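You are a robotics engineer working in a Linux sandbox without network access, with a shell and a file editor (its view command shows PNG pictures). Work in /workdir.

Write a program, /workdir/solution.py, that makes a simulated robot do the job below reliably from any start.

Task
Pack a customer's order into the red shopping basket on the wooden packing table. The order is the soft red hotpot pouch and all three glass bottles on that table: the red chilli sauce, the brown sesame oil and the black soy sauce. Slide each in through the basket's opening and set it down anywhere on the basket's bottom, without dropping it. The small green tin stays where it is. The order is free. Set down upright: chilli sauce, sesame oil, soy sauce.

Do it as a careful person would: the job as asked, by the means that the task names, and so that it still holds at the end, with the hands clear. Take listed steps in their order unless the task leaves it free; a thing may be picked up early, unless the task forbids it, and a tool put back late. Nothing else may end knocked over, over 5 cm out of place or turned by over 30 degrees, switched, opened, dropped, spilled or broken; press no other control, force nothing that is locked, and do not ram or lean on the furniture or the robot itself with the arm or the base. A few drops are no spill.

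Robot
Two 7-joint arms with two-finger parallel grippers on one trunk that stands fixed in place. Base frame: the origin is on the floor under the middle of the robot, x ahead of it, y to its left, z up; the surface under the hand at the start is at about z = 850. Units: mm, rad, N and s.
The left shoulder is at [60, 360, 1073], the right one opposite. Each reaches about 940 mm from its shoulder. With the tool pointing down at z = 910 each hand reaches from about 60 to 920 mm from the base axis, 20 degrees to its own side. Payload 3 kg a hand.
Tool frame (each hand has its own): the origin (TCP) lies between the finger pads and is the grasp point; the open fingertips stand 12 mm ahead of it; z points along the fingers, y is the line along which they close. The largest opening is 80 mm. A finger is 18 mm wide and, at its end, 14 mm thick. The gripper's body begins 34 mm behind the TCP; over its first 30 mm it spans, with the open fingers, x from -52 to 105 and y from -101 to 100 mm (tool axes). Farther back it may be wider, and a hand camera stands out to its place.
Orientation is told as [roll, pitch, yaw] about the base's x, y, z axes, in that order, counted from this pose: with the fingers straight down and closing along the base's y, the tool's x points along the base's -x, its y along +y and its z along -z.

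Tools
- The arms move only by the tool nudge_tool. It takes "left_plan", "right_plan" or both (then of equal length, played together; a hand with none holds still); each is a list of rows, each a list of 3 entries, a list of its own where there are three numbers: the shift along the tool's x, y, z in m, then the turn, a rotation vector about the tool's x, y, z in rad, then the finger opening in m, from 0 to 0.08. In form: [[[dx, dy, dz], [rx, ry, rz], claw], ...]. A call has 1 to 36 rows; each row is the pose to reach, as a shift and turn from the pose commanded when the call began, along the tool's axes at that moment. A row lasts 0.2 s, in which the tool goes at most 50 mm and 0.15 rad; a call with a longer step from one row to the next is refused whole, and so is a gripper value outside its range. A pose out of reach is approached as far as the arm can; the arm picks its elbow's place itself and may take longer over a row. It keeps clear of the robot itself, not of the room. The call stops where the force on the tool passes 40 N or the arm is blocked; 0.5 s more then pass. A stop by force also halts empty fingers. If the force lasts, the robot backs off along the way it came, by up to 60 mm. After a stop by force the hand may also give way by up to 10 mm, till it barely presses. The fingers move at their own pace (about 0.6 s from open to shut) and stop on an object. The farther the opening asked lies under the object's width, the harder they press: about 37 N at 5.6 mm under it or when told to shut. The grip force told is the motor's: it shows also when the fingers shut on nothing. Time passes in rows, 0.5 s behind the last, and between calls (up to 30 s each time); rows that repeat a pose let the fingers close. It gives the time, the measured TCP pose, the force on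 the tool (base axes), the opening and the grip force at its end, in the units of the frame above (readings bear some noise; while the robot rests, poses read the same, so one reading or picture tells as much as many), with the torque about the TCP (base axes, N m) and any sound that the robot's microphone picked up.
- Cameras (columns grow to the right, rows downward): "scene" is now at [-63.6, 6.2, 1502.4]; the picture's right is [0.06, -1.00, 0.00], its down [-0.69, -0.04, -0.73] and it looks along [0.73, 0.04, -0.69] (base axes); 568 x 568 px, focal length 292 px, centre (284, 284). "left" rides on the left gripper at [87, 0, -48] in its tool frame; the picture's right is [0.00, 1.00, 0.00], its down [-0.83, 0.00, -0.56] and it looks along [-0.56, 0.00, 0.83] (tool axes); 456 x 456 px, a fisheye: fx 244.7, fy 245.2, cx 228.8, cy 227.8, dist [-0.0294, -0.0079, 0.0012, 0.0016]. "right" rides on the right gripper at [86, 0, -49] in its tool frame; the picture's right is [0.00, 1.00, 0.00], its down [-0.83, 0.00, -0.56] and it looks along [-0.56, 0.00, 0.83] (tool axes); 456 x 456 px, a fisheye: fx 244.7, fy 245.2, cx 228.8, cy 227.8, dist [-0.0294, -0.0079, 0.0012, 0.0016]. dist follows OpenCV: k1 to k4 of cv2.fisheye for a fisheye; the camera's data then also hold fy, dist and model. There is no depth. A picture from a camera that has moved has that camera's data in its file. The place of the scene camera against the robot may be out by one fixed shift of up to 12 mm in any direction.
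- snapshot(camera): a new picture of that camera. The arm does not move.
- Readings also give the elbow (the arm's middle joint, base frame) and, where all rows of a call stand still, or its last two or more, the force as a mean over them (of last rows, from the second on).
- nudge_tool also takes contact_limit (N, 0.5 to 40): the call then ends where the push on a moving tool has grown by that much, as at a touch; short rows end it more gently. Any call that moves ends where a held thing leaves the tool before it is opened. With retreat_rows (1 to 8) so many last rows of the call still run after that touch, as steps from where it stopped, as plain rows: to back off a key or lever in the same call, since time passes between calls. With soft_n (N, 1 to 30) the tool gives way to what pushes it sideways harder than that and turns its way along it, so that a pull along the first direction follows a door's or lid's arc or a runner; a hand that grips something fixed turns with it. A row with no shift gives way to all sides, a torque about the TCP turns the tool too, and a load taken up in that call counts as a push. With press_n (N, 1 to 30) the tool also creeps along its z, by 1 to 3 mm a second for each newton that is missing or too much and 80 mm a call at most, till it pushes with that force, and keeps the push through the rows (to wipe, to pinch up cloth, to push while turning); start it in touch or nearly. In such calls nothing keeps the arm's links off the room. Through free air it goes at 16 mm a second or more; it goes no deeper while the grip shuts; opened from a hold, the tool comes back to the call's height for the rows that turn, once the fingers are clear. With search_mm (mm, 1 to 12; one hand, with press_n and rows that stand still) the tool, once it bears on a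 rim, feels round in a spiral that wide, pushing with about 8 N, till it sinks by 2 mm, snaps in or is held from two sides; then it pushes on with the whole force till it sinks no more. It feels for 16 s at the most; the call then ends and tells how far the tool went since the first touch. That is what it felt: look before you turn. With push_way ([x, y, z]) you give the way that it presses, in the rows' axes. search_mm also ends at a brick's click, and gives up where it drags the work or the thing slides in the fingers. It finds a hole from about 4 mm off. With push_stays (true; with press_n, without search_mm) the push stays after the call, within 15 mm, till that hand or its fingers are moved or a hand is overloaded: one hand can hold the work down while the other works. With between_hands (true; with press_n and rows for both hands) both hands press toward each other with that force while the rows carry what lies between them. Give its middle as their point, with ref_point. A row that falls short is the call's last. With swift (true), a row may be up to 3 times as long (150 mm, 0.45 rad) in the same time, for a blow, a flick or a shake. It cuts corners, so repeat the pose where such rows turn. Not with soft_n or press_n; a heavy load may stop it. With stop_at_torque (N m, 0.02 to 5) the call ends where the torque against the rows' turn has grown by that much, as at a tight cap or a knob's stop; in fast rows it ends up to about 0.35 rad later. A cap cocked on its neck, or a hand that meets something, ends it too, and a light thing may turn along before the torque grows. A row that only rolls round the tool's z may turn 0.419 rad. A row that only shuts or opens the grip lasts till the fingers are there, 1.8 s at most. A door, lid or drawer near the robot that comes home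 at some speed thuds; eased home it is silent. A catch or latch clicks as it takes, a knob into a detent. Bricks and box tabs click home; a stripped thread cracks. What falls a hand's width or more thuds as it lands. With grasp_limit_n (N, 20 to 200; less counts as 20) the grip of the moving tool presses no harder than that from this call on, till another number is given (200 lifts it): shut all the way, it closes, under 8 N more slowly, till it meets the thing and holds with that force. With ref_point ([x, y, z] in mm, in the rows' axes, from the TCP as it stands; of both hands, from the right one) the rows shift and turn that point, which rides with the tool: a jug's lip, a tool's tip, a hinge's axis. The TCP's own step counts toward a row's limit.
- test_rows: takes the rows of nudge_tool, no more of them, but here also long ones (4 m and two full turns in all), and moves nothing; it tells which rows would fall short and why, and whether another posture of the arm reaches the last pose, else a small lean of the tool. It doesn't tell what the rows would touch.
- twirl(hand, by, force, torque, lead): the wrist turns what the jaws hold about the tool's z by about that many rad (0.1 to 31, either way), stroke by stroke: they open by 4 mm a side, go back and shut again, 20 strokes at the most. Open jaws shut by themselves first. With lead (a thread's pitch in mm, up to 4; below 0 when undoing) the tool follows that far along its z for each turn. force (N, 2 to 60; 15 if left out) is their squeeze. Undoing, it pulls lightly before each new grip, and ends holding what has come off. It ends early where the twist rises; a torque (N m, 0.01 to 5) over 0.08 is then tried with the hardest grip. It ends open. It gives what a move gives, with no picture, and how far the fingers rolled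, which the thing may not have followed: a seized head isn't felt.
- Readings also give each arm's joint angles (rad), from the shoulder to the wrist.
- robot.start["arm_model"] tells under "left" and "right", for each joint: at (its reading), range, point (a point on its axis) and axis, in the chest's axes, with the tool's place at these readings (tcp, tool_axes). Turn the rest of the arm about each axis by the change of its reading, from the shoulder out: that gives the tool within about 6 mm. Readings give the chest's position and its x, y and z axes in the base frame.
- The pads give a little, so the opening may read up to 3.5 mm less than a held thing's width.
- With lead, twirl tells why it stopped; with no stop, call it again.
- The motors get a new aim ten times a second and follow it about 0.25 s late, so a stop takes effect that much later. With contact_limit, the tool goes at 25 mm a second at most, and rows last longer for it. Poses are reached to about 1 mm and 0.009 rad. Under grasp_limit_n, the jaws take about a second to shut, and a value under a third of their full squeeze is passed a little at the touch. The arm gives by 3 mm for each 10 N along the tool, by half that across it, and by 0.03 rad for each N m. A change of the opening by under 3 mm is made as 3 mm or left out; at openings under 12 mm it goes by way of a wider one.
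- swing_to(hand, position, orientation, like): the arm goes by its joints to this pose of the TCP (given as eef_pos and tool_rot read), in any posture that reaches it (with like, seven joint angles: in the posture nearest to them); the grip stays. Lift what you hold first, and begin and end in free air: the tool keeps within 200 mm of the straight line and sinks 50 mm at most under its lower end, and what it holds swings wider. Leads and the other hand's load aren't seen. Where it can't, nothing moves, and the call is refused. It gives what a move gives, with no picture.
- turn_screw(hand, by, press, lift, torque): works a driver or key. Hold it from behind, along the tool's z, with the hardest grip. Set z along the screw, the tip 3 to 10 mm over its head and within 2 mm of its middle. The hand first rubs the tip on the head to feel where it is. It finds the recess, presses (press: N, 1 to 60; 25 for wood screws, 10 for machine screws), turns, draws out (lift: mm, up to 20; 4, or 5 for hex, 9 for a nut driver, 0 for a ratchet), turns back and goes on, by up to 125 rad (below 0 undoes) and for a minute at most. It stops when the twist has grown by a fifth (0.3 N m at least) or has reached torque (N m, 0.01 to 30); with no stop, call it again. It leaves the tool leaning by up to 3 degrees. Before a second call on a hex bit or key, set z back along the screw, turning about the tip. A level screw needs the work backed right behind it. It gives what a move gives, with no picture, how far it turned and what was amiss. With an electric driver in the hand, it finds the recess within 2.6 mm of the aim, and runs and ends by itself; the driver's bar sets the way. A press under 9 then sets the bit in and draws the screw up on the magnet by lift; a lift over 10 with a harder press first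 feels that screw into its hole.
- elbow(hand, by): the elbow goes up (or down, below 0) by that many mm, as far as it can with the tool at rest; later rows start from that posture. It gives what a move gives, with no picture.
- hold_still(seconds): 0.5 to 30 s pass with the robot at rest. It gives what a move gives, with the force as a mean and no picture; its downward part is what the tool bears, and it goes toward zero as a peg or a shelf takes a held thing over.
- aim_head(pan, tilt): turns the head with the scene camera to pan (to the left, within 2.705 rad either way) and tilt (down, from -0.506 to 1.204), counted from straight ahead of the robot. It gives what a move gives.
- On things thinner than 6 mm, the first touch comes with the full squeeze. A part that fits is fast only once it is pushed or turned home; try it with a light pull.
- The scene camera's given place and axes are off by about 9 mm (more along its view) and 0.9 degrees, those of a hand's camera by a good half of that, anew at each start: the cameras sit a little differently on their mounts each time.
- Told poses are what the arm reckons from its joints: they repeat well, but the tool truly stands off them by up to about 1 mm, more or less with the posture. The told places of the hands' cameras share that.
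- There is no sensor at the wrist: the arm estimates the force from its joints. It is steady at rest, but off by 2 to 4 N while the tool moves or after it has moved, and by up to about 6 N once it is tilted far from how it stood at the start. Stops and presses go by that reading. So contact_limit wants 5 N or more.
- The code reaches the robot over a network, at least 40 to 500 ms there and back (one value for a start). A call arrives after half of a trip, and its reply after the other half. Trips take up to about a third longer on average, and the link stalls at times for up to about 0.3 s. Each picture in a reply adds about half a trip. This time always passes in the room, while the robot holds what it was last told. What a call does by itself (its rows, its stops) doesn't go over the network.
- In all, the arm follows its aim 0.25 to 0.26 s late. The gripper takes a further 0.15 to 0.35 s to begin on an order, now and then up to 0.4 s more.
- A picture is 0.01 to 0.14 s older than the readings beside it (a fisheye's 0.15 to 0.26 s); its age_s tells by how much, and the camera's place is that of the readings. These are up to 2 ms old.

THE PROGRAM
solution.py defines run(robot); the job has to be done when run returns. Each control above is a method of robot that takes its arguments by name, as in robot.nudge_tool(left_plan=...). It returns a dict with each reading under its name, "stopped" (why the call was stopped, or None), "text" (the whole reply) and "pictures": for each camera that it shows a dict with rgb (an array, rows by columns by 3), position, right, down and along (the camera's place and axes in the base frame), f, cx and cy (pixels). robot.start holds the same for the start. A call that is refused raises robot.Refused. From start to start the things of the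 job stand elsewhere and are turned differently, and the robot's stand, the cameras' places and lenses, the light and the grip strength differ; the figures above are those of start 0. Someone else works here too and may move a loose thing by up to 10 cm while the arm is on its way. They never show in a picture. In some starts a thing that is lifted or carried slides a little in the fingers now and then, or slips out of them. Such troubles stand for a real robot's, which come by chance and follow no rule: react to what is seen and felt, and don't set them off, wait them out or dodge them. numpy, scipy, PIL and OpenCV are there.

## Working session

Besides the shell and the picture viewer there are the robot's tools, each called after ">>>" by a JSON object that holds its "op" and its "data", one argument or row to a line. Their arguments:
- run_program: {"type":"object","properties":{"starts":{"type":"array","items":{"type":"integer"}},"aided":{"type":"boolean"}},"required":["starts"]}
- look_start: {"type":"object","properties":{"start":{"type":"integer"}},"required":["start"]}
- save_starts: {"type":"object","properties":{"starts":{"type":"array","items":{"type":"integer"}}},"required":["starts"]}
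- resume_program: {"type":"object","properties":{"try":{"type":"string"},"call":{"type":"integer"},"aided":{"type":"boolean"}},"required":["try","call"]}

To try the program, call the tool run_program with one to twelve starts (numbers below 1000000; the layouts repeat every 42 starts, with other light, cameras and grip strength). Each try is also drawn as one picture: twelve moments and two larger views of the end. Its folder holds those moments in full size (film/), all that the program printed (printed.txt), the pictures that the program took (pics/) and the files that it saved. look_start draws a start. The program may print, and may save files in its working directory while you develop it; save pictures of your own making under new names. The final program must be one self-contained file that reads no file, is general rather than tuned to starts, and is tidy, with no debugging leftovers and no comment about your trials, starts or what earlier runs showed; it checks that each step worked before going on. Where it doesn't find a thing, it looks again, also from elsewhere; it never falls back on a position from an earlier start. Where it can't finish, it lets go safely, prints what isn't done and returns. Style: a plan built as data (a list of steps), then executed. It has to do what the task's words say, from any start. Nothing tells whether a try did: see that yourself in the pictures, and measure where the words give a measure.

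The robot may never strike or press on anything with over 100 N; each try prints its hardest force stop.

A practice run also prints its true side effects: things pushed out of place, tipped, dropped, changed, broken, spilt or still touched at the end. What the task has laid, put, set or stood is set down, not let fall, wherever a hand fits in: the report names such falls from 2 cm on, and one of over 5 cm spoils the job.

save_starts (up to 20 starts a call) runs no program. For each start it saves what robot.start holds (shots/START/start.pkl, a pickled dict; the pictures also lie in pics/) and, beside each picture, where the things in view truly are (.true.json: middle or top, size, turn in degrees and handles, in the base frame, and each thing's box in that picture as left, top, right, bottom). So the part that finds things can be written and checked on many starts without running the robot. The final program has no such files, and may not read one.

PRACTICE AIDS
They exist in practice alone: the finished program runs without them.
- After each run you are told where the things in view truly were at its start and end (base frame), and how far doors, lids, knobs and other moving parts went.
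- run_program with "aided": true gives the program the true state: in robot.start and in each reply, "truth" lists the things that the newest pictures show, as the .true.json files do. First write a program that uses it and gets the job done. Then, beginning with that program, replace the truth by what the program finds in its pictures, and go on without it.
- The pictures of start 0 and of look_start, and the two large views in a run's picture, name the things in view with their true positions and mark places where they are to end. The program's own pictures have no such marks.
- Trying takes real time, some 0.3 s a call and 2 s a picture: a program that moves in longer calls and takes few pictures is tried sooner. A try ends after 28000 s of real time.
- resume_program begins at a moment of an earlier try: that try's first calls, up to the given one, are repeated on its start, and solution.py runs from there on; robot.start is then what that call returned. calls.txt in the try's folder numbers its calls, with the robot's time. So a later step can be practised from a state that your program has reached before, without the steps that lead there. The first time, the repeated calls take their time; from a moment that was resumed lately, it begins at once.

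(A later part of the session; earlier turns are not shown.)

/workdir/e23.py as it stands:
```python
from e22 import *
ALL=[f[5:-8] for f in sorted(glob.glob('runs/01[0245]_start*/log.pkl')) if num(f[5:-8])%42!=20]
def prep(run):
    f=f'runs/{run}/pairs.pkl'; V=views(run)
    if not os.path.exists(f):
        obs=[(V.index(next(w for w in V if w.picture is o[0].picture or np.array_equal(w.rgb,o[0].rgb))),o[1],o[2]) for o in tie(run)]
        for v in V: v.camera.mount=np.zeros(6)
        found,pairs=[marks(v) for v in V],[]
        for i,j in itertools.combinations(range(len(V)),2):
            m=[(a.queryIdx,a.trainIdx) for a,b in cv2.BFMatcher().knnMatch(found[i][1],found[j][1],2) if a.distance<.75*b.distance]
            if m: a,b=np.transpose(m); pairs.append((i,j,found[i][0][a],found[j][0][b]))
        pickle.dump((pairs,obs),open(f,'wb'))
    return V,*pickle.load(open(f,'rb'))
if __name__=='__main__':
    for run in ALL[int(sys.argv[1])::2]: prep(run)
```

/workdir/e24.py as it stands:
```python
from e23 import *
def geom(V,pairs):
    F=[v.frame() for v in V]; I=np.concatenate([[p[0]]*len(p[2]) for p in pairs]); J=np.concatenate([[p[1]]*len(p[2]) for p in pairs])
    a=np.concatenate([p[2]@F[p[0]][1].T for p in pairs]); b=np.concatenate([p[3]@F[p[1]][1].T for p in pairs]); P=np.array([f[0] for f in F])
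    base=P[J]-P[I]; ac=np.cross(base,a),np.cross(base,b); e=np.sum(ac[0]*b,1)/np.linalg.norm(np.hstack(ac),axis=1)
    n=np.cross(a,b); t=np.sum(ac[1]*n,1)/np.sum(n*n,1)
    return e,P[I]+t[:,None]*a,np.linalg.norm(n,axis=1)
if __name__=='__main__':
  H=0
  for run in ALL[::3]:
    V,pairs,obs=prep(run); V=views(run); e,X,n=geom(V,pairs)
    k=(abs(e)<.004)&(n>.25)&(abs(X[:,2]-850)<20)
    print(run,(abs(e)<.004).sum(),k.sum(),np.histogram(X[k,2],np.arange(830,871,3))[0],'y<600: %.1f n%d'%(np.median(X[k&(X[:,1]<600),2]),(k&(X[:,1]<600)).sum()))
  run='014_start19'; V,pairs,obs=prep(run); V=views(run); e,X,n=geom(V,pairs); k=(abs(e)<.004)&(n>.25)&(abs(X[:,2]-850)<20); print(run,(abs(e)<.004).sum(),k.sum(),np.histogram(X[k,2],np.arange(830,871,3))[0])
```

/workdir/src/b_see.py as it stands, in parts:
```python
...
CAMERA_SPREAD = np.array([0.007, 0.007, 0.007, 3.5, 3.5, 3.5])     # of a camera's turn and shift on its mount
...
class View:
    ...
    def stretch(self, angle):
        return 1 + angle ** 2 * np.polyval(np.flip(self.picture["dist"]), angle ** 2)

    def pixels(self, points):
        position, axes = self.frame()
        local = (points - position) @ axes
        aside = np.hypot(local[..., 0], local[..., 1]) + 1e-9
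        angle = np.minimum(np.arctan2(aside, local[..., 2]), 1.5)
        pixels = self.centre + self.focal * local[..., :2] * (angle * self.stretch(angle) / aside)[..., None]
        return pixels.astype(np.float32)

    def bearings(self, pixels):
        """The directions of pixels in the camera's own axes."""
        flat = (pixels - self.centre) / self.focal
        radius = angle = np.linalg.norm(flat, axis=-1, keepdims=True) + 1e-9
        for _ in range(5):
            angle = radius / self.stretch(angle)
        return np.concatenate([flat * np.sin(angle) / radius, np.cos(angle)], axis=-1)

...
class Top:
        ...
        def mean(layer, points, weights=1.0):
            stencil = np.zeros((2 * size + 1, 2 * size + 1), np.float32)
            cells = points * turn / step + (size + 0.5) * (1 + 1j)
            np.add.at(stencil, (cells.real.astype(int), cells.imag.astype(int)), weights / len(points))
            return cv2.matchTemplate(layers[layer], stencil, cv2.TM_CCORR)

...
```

```bash
cd /workdir && cat > e27.py <<'E'
from e24 import *
F0=np.array([244.7,245.2])
def topix(v,b):
    a=np.hypot(b[:,0],b[:,1])+1e-9; t=np.arctan2(a,b[:,2]); return v.centre+F0*b[:,:2]*(t*v.stretch(t)/a)[:,None]
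def cal(V,pairs,sf,gates=(.04,.012,.005,.004),w=.5):
    C=list(dict.fromkeys(v.camera for v in V)); PX=[(i,j,topix(V[i],a),topix(V[j],b)) for i,j,a,b in pairs]; cache={}
    def g(x):
        for c,m in zip(C,x.reshape(-1,7)):
            c.mount=m[:6]*CAMERA_SPREAD
            for v in V:
                if v.camera is c: v.focal=F0*(1+sf*m[6])
        k=(x[6],x[13])
        if k not in cache: cache[k]=[(i,j,V[i].bearings(a),V[j].bearings(b)) for i,j,a,b in PX]
        return geom(V,cache[k])
    x=np.zeros(14)
    for gate in gates:
        kept=abs(g(x)[0])<gate
        x=least_squares(lambda v:np.r_[g(v)[0][kept]*3/gate,w*v],x,loss='soft_l1').x
    e=g(x)[0]
    return x,np.median(abs(e[abs(e)<.02]))*1e3
for run in sys.argv[1:]:
    V,pairs,obs=prep(run); o=run
    for sf,gates in ((0,(.04,.012,.005,.004)),(0,(.04,.02,.012,.008,.008,.005,.005,.004,.004)),(.01,(.04,.012,.005,.004))):
        x,med=cal(V,pairs,sf,gates); r=np.array([np.linalg.norm(V[i].pixels(p)-q) for i,p,q in obs]); o+=' | %.2f med %.2f'%(np.mean(np.minimum(r,5)),med)
    print(o,'f%%: %.2f %.2f'%(x[6],x[13]),flush=True)
E
(python3 e27.py 014_start19 015_start47 014_start7 010_start8 010_start16 014_start25 > p0.txt & python3 e27.py 015_start48 015_start27 010_start14 014_start12 014_start18 015_start24 > p1.txt; wait); cat p0.txt p1.txt
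```

```text
014_start19 | 2.96 med 1.65 | 3.02 med 1.66 | 2.77 med 1.61 f%: -0.41 -0.78
015_start47 | 1.69 med 1.08 | 1.70 med 1.07 | 1.62 med 1.07 f%: 0.62 0.02
014_start7 | 1.27 med 2.06 | 1.32 med 2.07 | 1.35 med 2.18 f%: 0.38 -0.21
010_start8 | 1.15 med 1.56 | 0.79 med 1.61 | 0.94 med 1.50 f%: 0.01 -0.70
010_start16 | 1.13 med 2.26 | 1.11 med 2.25 | 1.09 med 2.19 f%: -0.32 0.36
014_start25 | 0.56 med 1.08 | 0.56 med 1.08 | 0.60 med 1.07 f%: -0.28 -0.07
015_start48 | 1.06 med 1.28 | 1.06 med 1.28 | 1.14 med 1.25 f%: 0.06 -0.34
015_start27 | 1.00 med 1.52 | 0.99 med 1.50 | 0.99 med 1.54 f%: 0.33 -0.05
010_start14 | 1.01 med 1.34 | 1.04 med 1.34 | 0.96 med 1.23 f%: -0.54 0.28
014_start12 | 1.00 med 1.54 | 1.01 med 1.54 | 0.99 med 1.51 f%: -0.17 -0.44
014_start18 | 1.00 med 1.65 | 1.07 med 1.66 | 0.97 med 1.64 f%: -0.35 -0.38
015_start24 | 0.96 med 1.75 | 1.01 med 1.79 | 1.03 med 1.80 f%: 0.12 -0.72
```

```bash
cd /workdir; ls; cat mk.sh; wc -l src/*; cat src/a_model.py
```

```text
__pycache__
base.py
cal.pkl
cal7.pkl
d25.py
dbg.py
ds.py
e1.py
e10.py
e11.py
e12.py
e13.py
e14.py
e15.py
e16.py
e17.py
e18.py
e19.py
e2.py
e20.py
e21.py
e22.py
e23.py
e24.py
e25.py
e26.py
e27.py
e3.py
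e4.py
e5.py
e6.py
e7.py
e8.py
e9.py
ed.py
good_012.py
kin.py
lib.py
mean.pkl
mk.sh
p0.txt
p1.txt
pics
runs
shots
show.py
sm.py
so.py
solution.py
src
start0
t1.py
t10.py
t2.py
t3.py
t4.py
t5.py
t6.py
t7.py
t8.py
t9.py
tp.py
ts.py
v
cat src/a_model.py src/b_see.py src/c_plan.py src/d_act.py src/e_job.py src/dev_log.py > solution.py && python3 -m py_compile solution.py
  328 src/a_model.py
  320 src/b_see.py
  101 src/b_see_old.py
  223 src/c_plan.py
  118 src/d_act.py
   31 src/dev_log.py
  242 src/e_job.py
   59 src/x_aided.py
   17 src/x_exp.py
 1439 total
"""Pack the hotpot pouch and the three bottles into the shopping basket.

The hand cameras survey the table. From that picture of the scene a plan is built, a list of trips
that each carry one thing, and the trips are executed and checked one by one. Things are gripped at
their tops with the hand leaning back, camera uppermost, so that the wrist passes under the shelf.

Units are mm and rad, in the base frame. A pose is [x, y, z, heading, lean, roll]: the fingers point
along the heading, leaning that far from straight down, and close horizontally unless they are rolled.
"""
import itertools
from collections import Counter
from dataclasses import dataclass, replace
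from functools import lru_cache

import cv2
import numpy as np
from scipy import ndimage
from scipy.optimize import least_squares
from scipy.spatial.transform import Rotation

# ------------------------------------------------------------------ furniture and things

TABLE_Z = 850.0
TABLE_DEPTH = 600.0
SHELF_Z = 1355.0            # underside of the shelf over the table
SHELF_DEPTH = 260.0         # from the table's back edge to the shelf's front edge
FLOOR_Z = 854.0             # the basket's bottom, inside
RIM_Z = 1088.0              # top of the folded handles on the basket's rim
FLOOR_HALF = np.array([170.0, 104.0])
RIM_HALF = np.array([215.0, 150.0])
CLEAR_Z = 1150.0            # all things on the table are well below this height
CARRY_Z = 1372.0            # at this height of the hand a carried thing passes over all others


@dataclass(frozen=True)
class Kind:
    """The shape of a thing (a stadium-shaped section at each height) and how it is gripped."""
    height: float
    levels: tuple
    radii: tuple
    half_lengths: tuple
    grip_height: float = 0.0
    held_gap: tuple = ()    # the least and the greatest opening of fingers that hold it
    sag: float = 0.0        # how far it stretches when it hangs
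    bow: float = 0.0        # how far its top stands off to its back


TALL_BOTTLE = Kind(250, (0, 140, 195), (32, 32, 16), (0, 0, 0), 237, (25, 38))
KINDS = {
    "chilli sauce": TALL_BOTTLE,
    "soy sauce": TALL_BOTTLE,
    "sesame oil": Kind(235, (0, 130, 185), (28, 28, 16), (0, 0, 0), 224, (25, 38)),
    "pouch": Kind(270, (0, 100, 200, 270), (40, 40, 20, 10), (70, 70, 75, 78), 244, (-1, 16), 12, 8),
    "tin": Kind(66, (0, 66), (31, 31), (0, 0)),
}
BOTTLES = ("chilli sauce", "soy sauce", "sesame oil")
ORDER = (*BOTTLES, "pouch")


@dataclass(frozen=True)
class Thing:
    """An upright thing on the table or, if packed, in the basket."""
    name: str
    x: float
    y: float
    yaw: float = 0.0
    packed: bool = False

    @property
    def kind(self):
        return KINDS[self.name]

    @property
    def xy(self):
        return np.array([self.x, self.y])

    @property
    def foot(self):
        return FLOOR_Z if self.packed else TABLE_Z

    @property
    def grip_point(self):
        bow = 0.0 if self.packed else self.kind.bow
        return np.r_[self.xy + bow * np.array([-np.sin(self.yaw), np.cos(self.yaw)]), self.foot + self.kind.grip_height]

    def distance(self, points):
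        """Signed distance of points from the thing's surface."""
        kind = self.kind
        u, v = to_frame(points, self.x, self.y, self.yaw)
        height = points[..., 2] - self.foot
        radius = np.interp(height, kind.levels, kind.radii)
        u = np.maximum(np.abs(u) - np.maximum(np.interp(height, kind.levels, kind.half_lengths) - radius, 0), 0)
        return corner(np.sqrt(u * u + v * v) - radius, height - kind.height)


@dataclass(frozen=True)
class Basket:
    x: float
    y: float
    yaw: float

    def place(self, u, v):
        """Base x and y of a point that is given along and across the basket."""
        c, s = np.cos(self.yaw), np.sin(self.yaw)
        return self.x + c * u - s * v, self.y + s * u + c * v

    def shift(self, thing, moved):
        """Where a thing in this basket stands once the basket has been moved."""
        turn = half_turn(moved.yaw - self.yaw)
        x, y = replace(moved, yaw=self.yaw + turn).place(*to_frame(thing.xy, self.x, self.y, self.yaw))
        return replace(thing, x=x, y=y, yaw=thing.yaw + turn)

    def outside(self, points, half, radius=35.0):
        """Signed distance, seen from above, from a rounded rectangle round the basket's middle."""
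        u, v = to_frame(points, self.x, self.y, self.yaw)
        return corner(np.abs(u) - half[0] + radius, np.abs(v) - half[1] + radius) - radius

    def distance(self, points):
        """Signed distance of points from the basket's walls and rim."""
        z = points[..., 2]
        half_thickness = np.interp(z, (1040, 1060), (2, 7))
        flare = np.interp(z, (FLOOR_Z, 1080), (0, 32)) + half_thickness
        return corner(np.abs(self.outside(points, FLOOR_HALF) - flare) - half_thickness, z - RIM_Z)


@dataclass(frozen=True)
class Scene:
    back: float             # x of the table's back edge
    basket: Basket
    things: tuple

    @property
    def shelf(self):
        return self.back - SHELF_DEPTH

    @property
    def waiting(self):
        return [thing for thing in self.things if thing.name in ORDER and not thing.packed]

    def get(self, name):
        return next((thing for thing in self.things if thing.name == name), None)

    def without(self, name):
        return replace(self, things=tuple(thing for thing in self.things if thing.name != name))

    def having(self, *things):
        named = {thing.name: thing for thing in self.things + things}
        return replace(self, things=tuple(named[name] for name in sorted(named)))

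    def clearance(self, centres, radii):
        """The free space round each of the spheres."""
        x, y, z = centres[..., 0], centres[..., 1], centres[..., 2]
        bracket = np.maximum(0.87 * np.maximum(SHELF_Z - z, 0) - 0.5 * (x - self.shelf - 20), y + 290)
        bracket = np.maximum(bracket, self.shelf - x)
        free = np.minimum(np.minimum(corner(self.shelf - x, SHELF_Z - z), bracket), self.back + 10 - x)
        low = z - radii < CLEAR_Z
        if low.any():
            near = centres[low]
            distances = [body.distance(near) for body in self.things + (self.basket,)]
            free[low] = np.minimum(free[low], np.min(distances, axis=0))
        return free - radii


def corner(a, b):
    """Signed distance from the quadrant a < 0, b < 0."""
    outer = np.sqrt(np.maximum(a, 0) ** 2 + np.maximum(b, 0) ** 2)
    return outer + np.minimum(np.maximum(a, b), 0)


def to_frame(points, x, y, yaw):
    c, s = float(np.cos(yaw)), float(np.sin(yaw))
    dx, dy = points[..., 0] - float(x), points[..., 1] - float(y)
    return c * dx + s * dy, c * dy - s * dx


def unit(vectors):
    vectors = np.asarray(vectors, float)
    return vectors / np.linalg.norm(vectors, axis=-1, keepdims=True)


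def half_turn(angle):
    """The angle, modulo half a turn, that is nearest to zero."""
    return (angle + np.pi / 2) % np.pi - np.pi / 2


@lru_cache(None)
def body_spheres(kind):
    """Spheres (along, across, up, radius) that fill a thing, counted from where it is gripped."""
    spheres = []
    for height in np.arange(45, kind.grip_height - 20, 38):
        radius = np.interp(height, kind.levels, kind.radii)
        reach = max(np.interp(height, kind.levels, kind.half_lengths) - radius, 0)
        spheres += [(u, 0, height, radius) for u in np.unique(np.linspace(-reach, reach, 3))]
    across, along = kind.radii[0] - 10, max(kind.half_lengths[0], kind.radii[0]) - 10
    spheres += [(along * np.cos(angle), across * np.sin(angle), 10, 10) for angle in np.arange(8) * np.pi / 4]
    return np.array(spheres) - (0, 0, kind.grip_height + kind.sag, 0)


# ------------------------------------------------------------------ the arms

SIDES = {"left": 1, "right": -1}
FINGERS_DOWN = np.diag([-1.0, 1.0, -1.0])       # tool axes at roll, pitch, yaw = 0
HOME_JOINTS = (-0.25, -0.54, 0.0, 2.0, 0.0, 1.17, -3.1)
ELBOW_STRAIGHT = 0.47       # joint 4 of a fully stretched arm
OTHER_SIDE = 370.0          # a hand keeps this side of the other one, which waits at home
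OPENING = 58.0              # of the fingers on their way to a thing

# (x, y, z, radius) in the tool frame: the gripper's body, the block under it, the camera, the wrist.
HAND_SPHERES = np.array(
    [(-9, y, -44, 11) for y in np.linspace(-91, 91, 13)]
    + [(9, y, -44, 11) for y in np.linspace(-91, 91, 5)]
    + [(0, y, -86, 32) for y in np.linspace(-72, 72, 5)]
    + [(-42, y, -54, 13) for y in (-6, 6)] + [(-36, 0, -76, 21), (88, 0, -66, 23), (55, 0, -75, 15)]
    + [(0, 0, z, 56) for z in (-130, -165, -200, -225, -250)])
# (back from the wrist along the forearm, towards the forearm's side plate, radius)
FOREARM_SPHERES = np.array([(320, 0, 62), (260, 0, 62), (205, 20, 58), (150, 72, 42), (100, 86, 42),
                            (50, 88, 44), (0, 84, 54), (0, 40, 56), (0, -5, 56)])


def home(hand):
    return np.array([500.0, SIDES[hand] * 500.0, CARRY_Z, SIDES[hand] * 0.3, np.radians(30), 0.0])


def attitude(pose):
    """The tool's axes, as columns, at one pose or at an array of them."""
    (ch, cl, cr), (sh, sl, sr) = (np.moveaxis(wave(pose[..., 3:]), -1, 0) for wave in (np.cos, np.sin))
    entries = [ch * cl + sh * sr * sl, sh * cr, ch * sl - sh * sr * cl,
               sh * cl - ch * sr * sl, -ch * cr, sh * sl + ch * sr * cl,
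               cr * sl, -sr, -cr * cl]
    return np.stack(entries, axis=-1).reshape(pose.shape[:-1] + (3, 3))


def shifted(pose, dx=0.0, dy=0.0, dz=0.0):
    return pose + (dx, dy, dz, 0, 0, 0)


def subdivide(vias, step, turn):
    """The poses along straight legs between vias (..., K, 6), without the first via."""
    poses = []
    for k in range(vias.shape[-2] - 1):
        first, leg = vias[..., k, :], vias[..., k + 1, :] - vias[..., k, :]
        count = max(np.linalg.norm(leg[..., :3], axis=-1).max() / step,
                    np.linalg.norm(leg[..., 3:], axis=-1).max() / turn)
        count = max(int(np.ceil(count)), 1)
        poses += [first + leg * (i + 1) / count for i in range(count)]
    return np.stack(poses, axis=-2)


def hand_spheres(poses, load=None):
    """Centres (..., M, 3) and radii (M) of spheres that fill the hand and what it holds."""
    gap = 16 if load else OPENING / 2
    fingers = [(0, side * (gap + y), z, r) for side in (-1, 1) for y, z, r in ((7, 2, 11), (14, -20, 14))]
    hand = np.vstack([HAND_SPHERES, fingers])
    offsets, radii = hand[:, :3] @ attitude(poses).swapaxes(-1, -2), hand[:, 3]
    if load:
        body, upright = body_spheres(load), attitude(poses * (1, 1, 1, 1, 0, 0)) * (1, 1, -1)
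        offsets = np.concatenate([offsets, body[:, :3] @ upright.swapaxes(-1, -2)], axis=-2)
        radii = np.r_[radii, body[:, 3]]
    return (poses[..., None, :3] + offsets).astype(np.float32), radii.astype(np.float32)


class Arm:
    """Kinematics and body of one arm. All methods work on batches of postures."""

    def __init__(self, hand, model, chest):
        self.hand, self.side = hand, SIDES[hand]
        self.zero, self.range = np.array(model["at"]), np.array(model["range"])
        self.points, self.axes = np.array(model["point"]) + chest, unit(model["axis"])
        self.tcp = np.array(model["tcp"]) + chest
        self.tool = Rotation.from_matrix(np.transpose(model["tool_axes"])).as_matrix()
        self.skews = [np.cross(np.eye(3), axis) for axis in self.axes]
        self.home_joints = self.follow(HOME_JOINTS, np.tile(home(hand), (1, 12, 1)))[0, -1]

    def bearing(self, x, y):
        return np.arctan2(y - self.points[0, 1], x - self.points[0, 0])

    def chain(self, joints):
        """The TCP, the tool's axes, and a point on and the axis of each joint."""
        turn, shift, points, axes = np.tile(np.eye(3), (len(joints), 1, 1)), 0.0, [], []
        for angle, point, axis, skew in zip((joints - self.zero).T, self.points, self.axes, self.skews):
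            points.append(turn @ point + shift)
            axes.append(turn @ axis)
            angle = angle[:, None, None]
            turn = turn @ (np.eye(3) + np.sin(angle) * skew + (1 - np.cos(angle)) * (skew @ skew))
            shift = points[-1] - turn @ point
        return turn @ self.tcp + shift, turn @ self.tool, np.stack(points, 1), np.stack(axes, 1)

    def advance(self, joints, poses):
        """One step towards the poses by the least joint motion, which is how the robot moves."""
        tcp, tool, points, axes = self.chain(joints)
        jacobian = np.concatenate([np.cross(axes, tcp[:, None] - points) / 1000, axes], axis=2)
        error = np.concatenate([(poses[:, :3] - tcp) / 1000,
                                np.cross(tool, attitude(poses), axis=1).sum(axis=2) / 2], axis=1)
        normal = jacobian.transpose(0, 2, 1) @ jacobian + 1e-4 * np.eye(6)
        return joints + np.clip((jacobian @ np.linalg.solve(normal, error[..., None]))[..., 0], -0.5, 0.5)

    def follow(self, joints, poses):
        """The postures (N, S, 7) through which the arm follows poses (N, S, 6)."""
        joints, postures = np.broadcast_to(joints, (len(poses), 7)), []
        for k in range(poses.shape[1]):
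            joints = self.advance(joints, poses[:, k])
            postures.append(joints)
        return np.stack(postures, axis=1)

    def posture(self, poses):
        """The postures in which the arm arrives at poses (N, 6) from home."""
        vias = np.stack([np.broadcast_to(home(self.hand), poses.shape), poses, poses, poses], axis=1)
        return self.follow(self.home_joints, subdivide(vias, 70, 0.2))[:, -1]

    def margins(self, scene, joints, poses, load=None):
        """The room, in mm, to the scene and to the arm's own limits along poses (N, S, 6); the last postures."""
        postures = self.follow(joints, poses)
        swing = np.abs(np.diff(postures, axis=1, prepend=postures[:, :1])).max(axis=2).ravel()
        shape, joints, poses = poses.shape[:2], postures.reshape(-1, 7), poses.reshape(-1, 6)
        tcp, _, points, axes = self.chain(joints)
        wrist = points[:, 4]
        ahead = axes[:, 4] * np.sign(np.sum(axes[:, 4] * (wrist - points[:, 3]), axis=1))[:, None]
        forearm = (wrist[:, None] - ahead[:, None] * FOREARM_SPHERES[:, :1]
                   - self.side * axes[:, 5, None] * FOREARM_SPHERES[:, 1:2])
        centres, radii = hand_spheres(poses, load)
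        centres = np.concatenate([centres, forearm], axis=1, dtype=np.float32)
        radii = np.concatenate([radii, FOREARM_SPHERES[:, 2] + 4], dtype=np.float32)
        limits = np.minimum(joints - self.range[:, 0], self.range[:, 1] - joints).min(axis=1)
        margins = [scene.clearance(centres, radii).min(axis=1),
                   (self.side * centres[..., 1] - radii).min(axis=1) + OTHER_SIDE,
                   100 * limits, 50 * (joints[:, 3] - ELBOW_STRAIGHT), 60 * (0.5 - swing),
                   100 - 5 * np.linalg.norm(tcp - poses[:, :3], axis=1)]
        return np.min(margins, axis=0).reshape(shape), postures[:, -1]
```

```bash
cd /workdir; cat src/b_see.py
```

```text
# ------------------------------------------------------------------ the hand cameras

CAMERA_SPREAD = np.array([0.007, 0.007, 0.007, 3.5, 3.5, 3.5])     # of a camera's turn and shift on its mount
WOOD = np.array([0.30, 0.44])       # log red/green and log green/blue of the table in neutral light


class Camera:
    """What is learnt about a hand camera: its turn and shift on the mount, and its colour cast."""

    def __init__(self):
        self.mount, self.cast = np.zeros(6), np.zeros(2)


class View:
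    """A picture of a hand camera."""

    def __init__(self, camera, picture):
        self.camera, self.picture = camera, picture
        self.rgb = np.ascontiguousarray(picture["rgb"])
        self.focal = np.array([picture["f"], picture["fy"]])
        self.centre = np.array([picture["cx"], picture["cy"]])
        rows, columns = np.indices(self.rgb.shape[:2])
        aside, down = np.abs(columns - self.centre[0]), rows - self.centre[1]
        hand = (down > 162 - 0.0011 * aside ** 2) | ((down > 45) & (aside > 72) & (aside < 95 + 0.95 * down))
        self.free = (~hand & (np.hypot(aside, down) < 240) & (np.maximum(aside, -down) < 221)).astype(np.uint8)

    def frame(self):
        """The camera's position, and its axes as columns."""
        axes, mount = np.transpose([self.picture[key] for key in ("right", "down", "along")]), self.camera.mount
        return self.picture["position"] + axes @ mount[3:], axes @ Rotation.from_rotvec(mount[:3]).as_matrix()

    def stretch(self, angle):
        return 1 + angle ** 2 * np.polyval(np.flip(self.picture["dist"]), angle ** 2)

    def pixels(self, points):
        position, axes = self.frame()
        local = (points - position) @ axes
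        aside = np.hypot(local[..., 0], local[..., 1]) + 1e-9
        angle = np.minimum(np.arctan2(aside, local[..., 2]), 1.5)
        pixels = self.centre + self.focal * local[..., :2] * (angle * self.stretch(angle) / aside)[..., None]
        return pixels.astype(np.float32)

    def bearings(self, pixels):
        """The directions of pixels in the camera's own axes."""
        flat = (pixels - self.centre) / self.focal
        radius = angle = np.linalg.norm(flat, axis=-1, keepdims=True) + 1e-9
        for _ in range(5):
            angle = radius / self.stretch(angle)
        return np.concatenate([flat * np.sin(angle) / radius, np.cos(angle)], axis=-1)

    def sample(self, points):
        """The colours at a sheet of points (rows, columns, 3), and where the picture shows the room at all."""
        pixels = self.pixels(points)
        return (cv2.remap(self.rgb, pixels, None, cv2.INTER_LINEAR, borderMode=cv2.BORDER_REPLICATE),
                cv2.remap(self.free, pixels, None, cv2.INTER_NEAREST))

    def tones(self, rgb):
        """Log red/green, log green/blue and log brightness, without the colour cast."""
        logs, cast = np.log(rgb + np.float32(8)), self.camera.cast.astype(np.float32)
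        return (logs[..., 0] - logs[..., 1] - cast[0], logs[..., 1] - logs[..., 2] - cast[1],
                np.log(rgb.mean(axis=-1, dtype=np.float32) + 8))


def sheet(centre, reach, step, level):
    """A level grid of points that reaches that far along x and y to both sides of the centre."""
    x, y = (middle + step * np.arange(-count, count + 1)
            for middle, count in zip(centre, np.ceil(np.broadcast_to(reach, 2) / step)))
    return np.stack(np.broadcast_arrays(x[:, None], y, level), axis=-1)


def marks(view):
    """Bearings and descriptors of marks in the picture, as they look from straight above."""
    position, _ = view.frame()
    points = sheet(position[:2] + (120, 0), 520, 2, position[2] - 520)
    rgb, free = view.sample(points)
    sift = cv2.SIFT_create(1500, contrastThreshold=0.015, enable_precise_upscale=True)
    found, descriptors = sift.detectAndCompute(cv2.createCLAHE(2.0, (6, 6)).apply(rgb[..., 1].copy()),
                                               cv2.erode(free, np.ones((9, 9))))
    places = points[0, 0] + [(2 * mark.pt[1], 2 * mark.pt[0], 0) for mark in found]
    return view.bearings(view.pixels(places)), descriptors


def calibrate(views):
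    """Correct the cameras' mounts so that rays to the same mark meet, and their casts by the table's wood."""
    cameras = list(dict.fromkeys(view.camera for view in views))
    found, pairs = [marks(view) for view in views], []
    for i, j in itertools.combinations(range(len(views)), 2):
        matches = [(a.queryIdx, a.trainIdx) for a, b in cv2.BFMatcher().knnMatch(found[i][1], found[j][1], 2)
                   if a.distance < 0.75 * b.distance]
        if matches:
            first, second = np.transpose(matches)
            pairs.append((i, j, found[i][0][first], found[j][0][second]))

    def misses(values):
        for camera, mount in zip(cameras, values.reshape(-1, 6)):
            camera.mount = mount * CAMERA_SPREAD
        frames, angles = [view.frame() for view in views], []
        for i, j, first, second in pairs:
            base, first, second = frames[j][0] - frames[i][0], first @ frames[i][1].T, second @ frames[j][1].T
            across = np.cross(base, first), np.cross(base, second)
            angles.append(np.sum(across[0] * second, axis=1) / np.linalg.norm(np.hstack(across), axis=1))
        return np.concatenate(angles)

    values = np.zeros(6 * len(cameras))
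    for gate in (0.04, 0.012, 0.005, 0.004):
        kept = np.abs(misses(values)) < gate
        values = least_squares(lambda v: np.r_[misses(v)[kept] * 3 / gate, 0.5 * v], values, loss="soft_l1").x
    table = sheet((720, 250), (220, 400), 10, TABLE_Z)
    for camera, mount in zip(cameras, values.reshape(-1, 6)):
        camera.mount, offsets = mount * CAMERA_SPREAD, []
        for view in views:
            if view.camera is camera:
                rgb, free = view.sample(table)
                offsets.append(np.transpose(view.tones(rgb[free > 0])[:2]) - WOOD)
        offsets = np.concatenate(offsets)
        camera.cast = camera.cast + np.median(offsets[(np.abs(offsets) < (0.28, 0.42)).all(axis=1)], axis=0)


# ------------------------------------------------------------------ finding things

def ramp(values, low, high):
    return np.clip((values - low) / (high - low), 0, 1)


def likeness(colour, a, b, light):
    """How much the tones look like that colour, from 0 to 1."""
    hue, chroma = np.degrees(np.arctan2(b, a)), np.hypot(a, b)
    if colour == "red":
        return np.maximum(ramp(hue, 42, 30) * ramp(a, 0.3, 0.5), ramp(a, 0.55, 0.8))
    if colour == "yellow":
        return ramp(hue, 60, 70) * ramp(hue, 105, 92) * ramp(chroma, 0.25, 0.4)
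    if colour == "grey":
        return ramp(chroma, 0.25, 0.12) * ramp(light, 4.0, 4.4)
    return ramp(a, 0.02, 0.18)


def rounded(half_length, half_width, radius):
    """Points on a rounded rectangle, as complex numbers, and the squares of their normals."""
    bends = np.exp(2j * np.pi * (np.arange(257) + 0.5) / 256)
    corners = (half_length - radius) * np.sign(bends.real) + 1j * (half_width - radius) * np.sign(bends.imag)
    corners = corners + radius * bends
    run = np.r_[0, np.cumsum(np.abs(np.diff(corners)))]
    points = np.interp(np.arange(0, run[-1], 0.5), run, corners)
    return points, -np.exp(2j * np.angle(np.roll(points, -1) - np.roll(points, 1)))


@dataclass(frozen=True, eq=False)
class Top:
    """What a thing looks like from above: edges along its top's outline, and a colour somewhat lower down."""
    outline: np.ndarray
    edges: np.ndarray       # the squared normal at each point of the outline, times its weight
    colour: str
    fill: np.ndarray        # points that have the colour
    depth: float            # of those points under the top
    period: float = 0.0     # the turn after which it looks the same again; 0 if it is round

    @property
    def size(self):
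        return np.abs(np.r_[self.outline, self.fill]).max() + 1

    def layers(self, views, points):
        """What the views agree on at a level sheet of points: edge directions, the colour, and being in view."""
        step, total = points[0, 1, 1] - points[0, 0, 1], 0
        for view in views:
            (rgb, free), (lower, free_lower) = view.sample(points), view.sample(points - (0, 0, self.depth))
            tones = cv2.GaussianBlur(np.dstack(view.tones(rgb)) * np.float32([1, 0.5, 0.6]), (0, 0), 0.8)
            along, across = np.gradient(tones, axis=(0, 1))
            strength = (along ** 2 + across ** 2).sum(axis=2) + np.float32(FAINT_EDGE * step) ** 2
            layers = [(along ** 2 - across ** 2).sum(axis=2) / strength, 2 * (along * across).sum(axis=2) / strength,
                      likeness(self.colour, *view.tones(lower)), np.ones_like(strength)]
            total = total + (free & free_lower) * np.array(layers)
        return total / (total[3] + np.float32(0.04 * len(views)))

    def scores(self, layers, step, yaw):
        """How well the top, turned by yaw, fits the layers at each place, from 0 to 1."""
        size, turn = int(np.ceil(self.size / step)), np.exp(1j * yaw)

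        def mean(layer, points, weights=1.0):
            stencil = np.zeros((2 * size + 1, 2 * size + 1), np.float32)
            cells = points * turn / step + (size + 0.5) * (1 + 1j)
            np.add.at(stencil, (cells.real.astype(int), cells.imag.astype(int)), weights / len(points))
            return cv2.matchTemplate(layers[layer], stencil, cv2.TM_CCORR)

        edges, seen = self.edges * turn ** 2, np.maximum(mean(3, self.outline), 0.6)
        fit = mean(0, self.outline, edges.real) + mean(1, self.outline, edges.imag)
        return fit / seen * ramp(mean(2, self.fill) / seen, 0.2, 0.75)


def disc_top(radius, colour, depth):
    outline, edges = rounded(radius, radius, radius)
    return Top(outline, edges, colour, np.outer((0.3, 0.55, 0.8), outline).ravel(), depth)


def pouch_top():
    """The sealed edge, which bows towards the pouch's back. Like edges beside or beyond it count against it."""
    along, beyond = np.arange(-75, 75.1, 0.5), np.arange(3, 22, 0.5)
    seal = along + 1j * (10 - along ** 2 / 1100)
    parts = (seal, seal + 13j, seal - 13j, seal[0] - beyond, seal[-1] + beyond)
    edges = np.repeat((-1, 0.4, 0.4, 0.8, 0.8), [len(part) for part in parts])
    return Top(np.concatenate(parts), edges * len(edges) / len(seal), "red", 0.85 * along + 4j, 75, 2 * np.pi)


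def basket_top():
    """The band of the rim. Like edges beside it count against it."""
    parts = [np.array(rounded(*(RIM_HALF - inset), 44 - inset)) * [[1], [weight]]
             for inset, weight in ((-10, -1.4), (-1, 1.4), (3, 1.4), (7, 1.4), (11, 1.4), (15, 1.4), (24, -1.4))]
    return Top(*np.hstack(parts), "red", rounded(*(RIM_HALF - 24), 25)[0], 0, np.pi)


RED_CAP, BASKET_TOP = disc_top(15.5, "red", 6), basket_top()
TOPS = {"chilli sauce": RED_CAP, "soy sauce": RED_CAP, "sesame oil": disc_top(15.5, "yellow", 6),
        "pouch": pouch_top(), "tin": disc_top(31, "grey", 0)}
FOUND = 0.34                # the least score of a match that is believed
FAINT_EDGE = 0.03           # change of tone per mm
CHAMFER = 3.0               # the edges of a top show this far under its highest point


def match(views, top, level, centre, reach, step, yaws, allowed=None):
    """The best fit of a top near a centre: its score, its x and y, and its yaw."""
    places = sheet(centre, reach, step, level - CHAMFER)
    border = (np.ceil(np.divide(reach, step)) + np.ceil(top.size / step) - 0.5) * step
    layers = top.layers(views, sheet(centre, border, step, level - CHAMFER))
    mask, best = allowed(places) if allowed else 1, (-1.0, centre, 0.0)
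    for yaw in yaws:
        scores = top.scores(layers, step, yaw) * mask
        if scores.max() > best[0]:
            best = scores.max(), places.reshape(-1, 3)[scores.argmax(), :2], yaw
    return best


def locate(views, top, level, centre, reach, allowed=None, yaw=0.0, turn=None):
    """A coarse match at all yaws within turn of yaw, and then a fine one."""
    step = 1 + np.sqrt(top.size) / 5 if np.max(reach) > 50 else 1.5
    turn = top.period / 2 if turn is None else min(turn, top.period / 2)
    yaws = yaw + np.arange(-turn, turn + 1e-6, 1.6 * step / top.size)
    _, centre, yaw = match(views, top, level, centre, reach, step, yaws, allowed)
    yaws = yaw + np.arange(-5, 6) / top.size if top.period else [0.0]
    return match(views, top, level, centre, 2 * step + 2, 1.0, yaws, allowed)


def sight(views, thing, reach, turn):
    """The thing as the views show it near its place, or None. A match counts the less the farther off it is."""
    score, xy, yaw = locate(views, TOPS[thing.name], thing.foot + thing.kind.height, thing.xy, reach,
                            lambda places: np.exp(-np.sum(((places[..., :2] - thing.xy) / 50) ** 2, axis=-1)),
                            thing.yaw, turn)
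    return replace(thing, x=xy[0], y=xy[1], yaw=yaw) if score > FOUND else None


def in_sight(view, scene, thing, loaded):
    """Whether nothing hides the thing's top from the camera. A load hides the picture's middle columns."""
    outline = TOPS[thing.name].outline[::20]
    points = np.c_[outline.real, outline.imag, np.zeros(len(outline))] + (*thing.xy, thing.foot + thing.kind.height)
    if loaded and np.abs(view.pixels(points)[:, 0] - view.centre[0]).min() < 62:
        return False
    rays = points + np.linspace(0, 0.9, 30)[:, None, None] * (view.frame()[0] - points)
    return view.sample(points[None])[1].all() and scene.without(thing.name).clearance(rays, np.zeros(1)).min() > 0


def mean_likeness(views, points, colour):
    """For each row of a sheet of points, how much it looks like that colour in the views."""
    total, count = 0, 1
    for view in views:
        rgb, free = view.sample(points)
        total, count = total + (free * likeness(colour, *view.tones(rgb))).sum(axis=1), count + free.sum(axis=1)
    return total / count


def find_basket(views, back):
    score, xy, yaw = locate(views, BASKET_TOP, RIM_Z, (back - TABLE_DEPTH / 2, 0), (200, 550))
    return Basket(*xy, half_turn(yaw)) if score > FOUND else None


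def find_thing(views, scene, name):
    """Search the table and, for a bottle, then the basket, but not where the scene has other things."""
    kind, basket = KINDS[name], scene.basket
    areas = [(False, (scene.back - TABLE_DEPTH / 2, 150), (TABLE_DEPTH / 2, 680)), (True, (basket.x, basket.y), 220)]
    for packed, centre, reach in areas[:2 if name in BOTTLES else 1]:
        def allowed(places):
            inside = -basket.outside(places, RIM_HALF)
            free = [other.distance(places * (1, 1, 0) + (0, 0, 1050)) > 10 for other in scene.things]
            return np.all(free + [inside > 22 if packed else inside < -8], axis=0)

        level = (FLOOR_Z if packed else TABLE_Z) + kind.height
        score, xy, yaw = locate(views, TOPS[name], level, centre, reach, allowed)
        if score > FOUND:
            return Thing(name, *xy, yaw, packed)
    return None


def name_sauces(views, bottles):
    """Of the bottles with red caps, the chilli sauce has the red neck label and the soy sauce the yellow one."""
    def redness(bottle):
        label = sheet(bottle.xy, 4, 4, bottle.foot + 155)
        return np.mean(mean_likeness(views, label, "red") - mean_likeness(views, label, "yellow"))

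    bottles = sorted(bottles, key=redness)
    only_chilli = len(bottles) == 1 and redness(bottles[0]) > 0.1
    return [replace(bottle, name=name) for bottle, name in zip(bottles, ("soy sauce", "chilli sauce")[only_chilli:])]


def perceive(views, earlier=None):
    """The scene that the views show, with the things that stand upright in it, or None without the basket.

    A pouch that has been packed is hard to tell from the red basket. It is taken to stay where it is in the basket.
    """
    strip = sheet((1030, 400), (250, 300), 2, TABLE_Z)
    back = strip[ndimage.gaussian_filter1d(mean_likeness(views, strip, "wood"), 2, order=1).argmin(), 0, 0]
    scene = Scene(back, find_basket(views, back), ())
    if scene.basket is None:
        return None
    pouch = earlier and earlier.get("pouch")
    if pouch and pouch.packed:
        scene = scene.having(earlier.basket.shift(pouch, scene.basket))
    for name in TOPS:
        thing = scene.get(name) or find_thing(views, scene, name)
        scene = scene.having(thing) if thing else scene
    sauces = [thing for thing in scene.things if TOPS[thing.name] is RED_CAP]
    return scene.without("chilli sauce").without("soy sauce").having(*name_sauces(views, sauces))
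```

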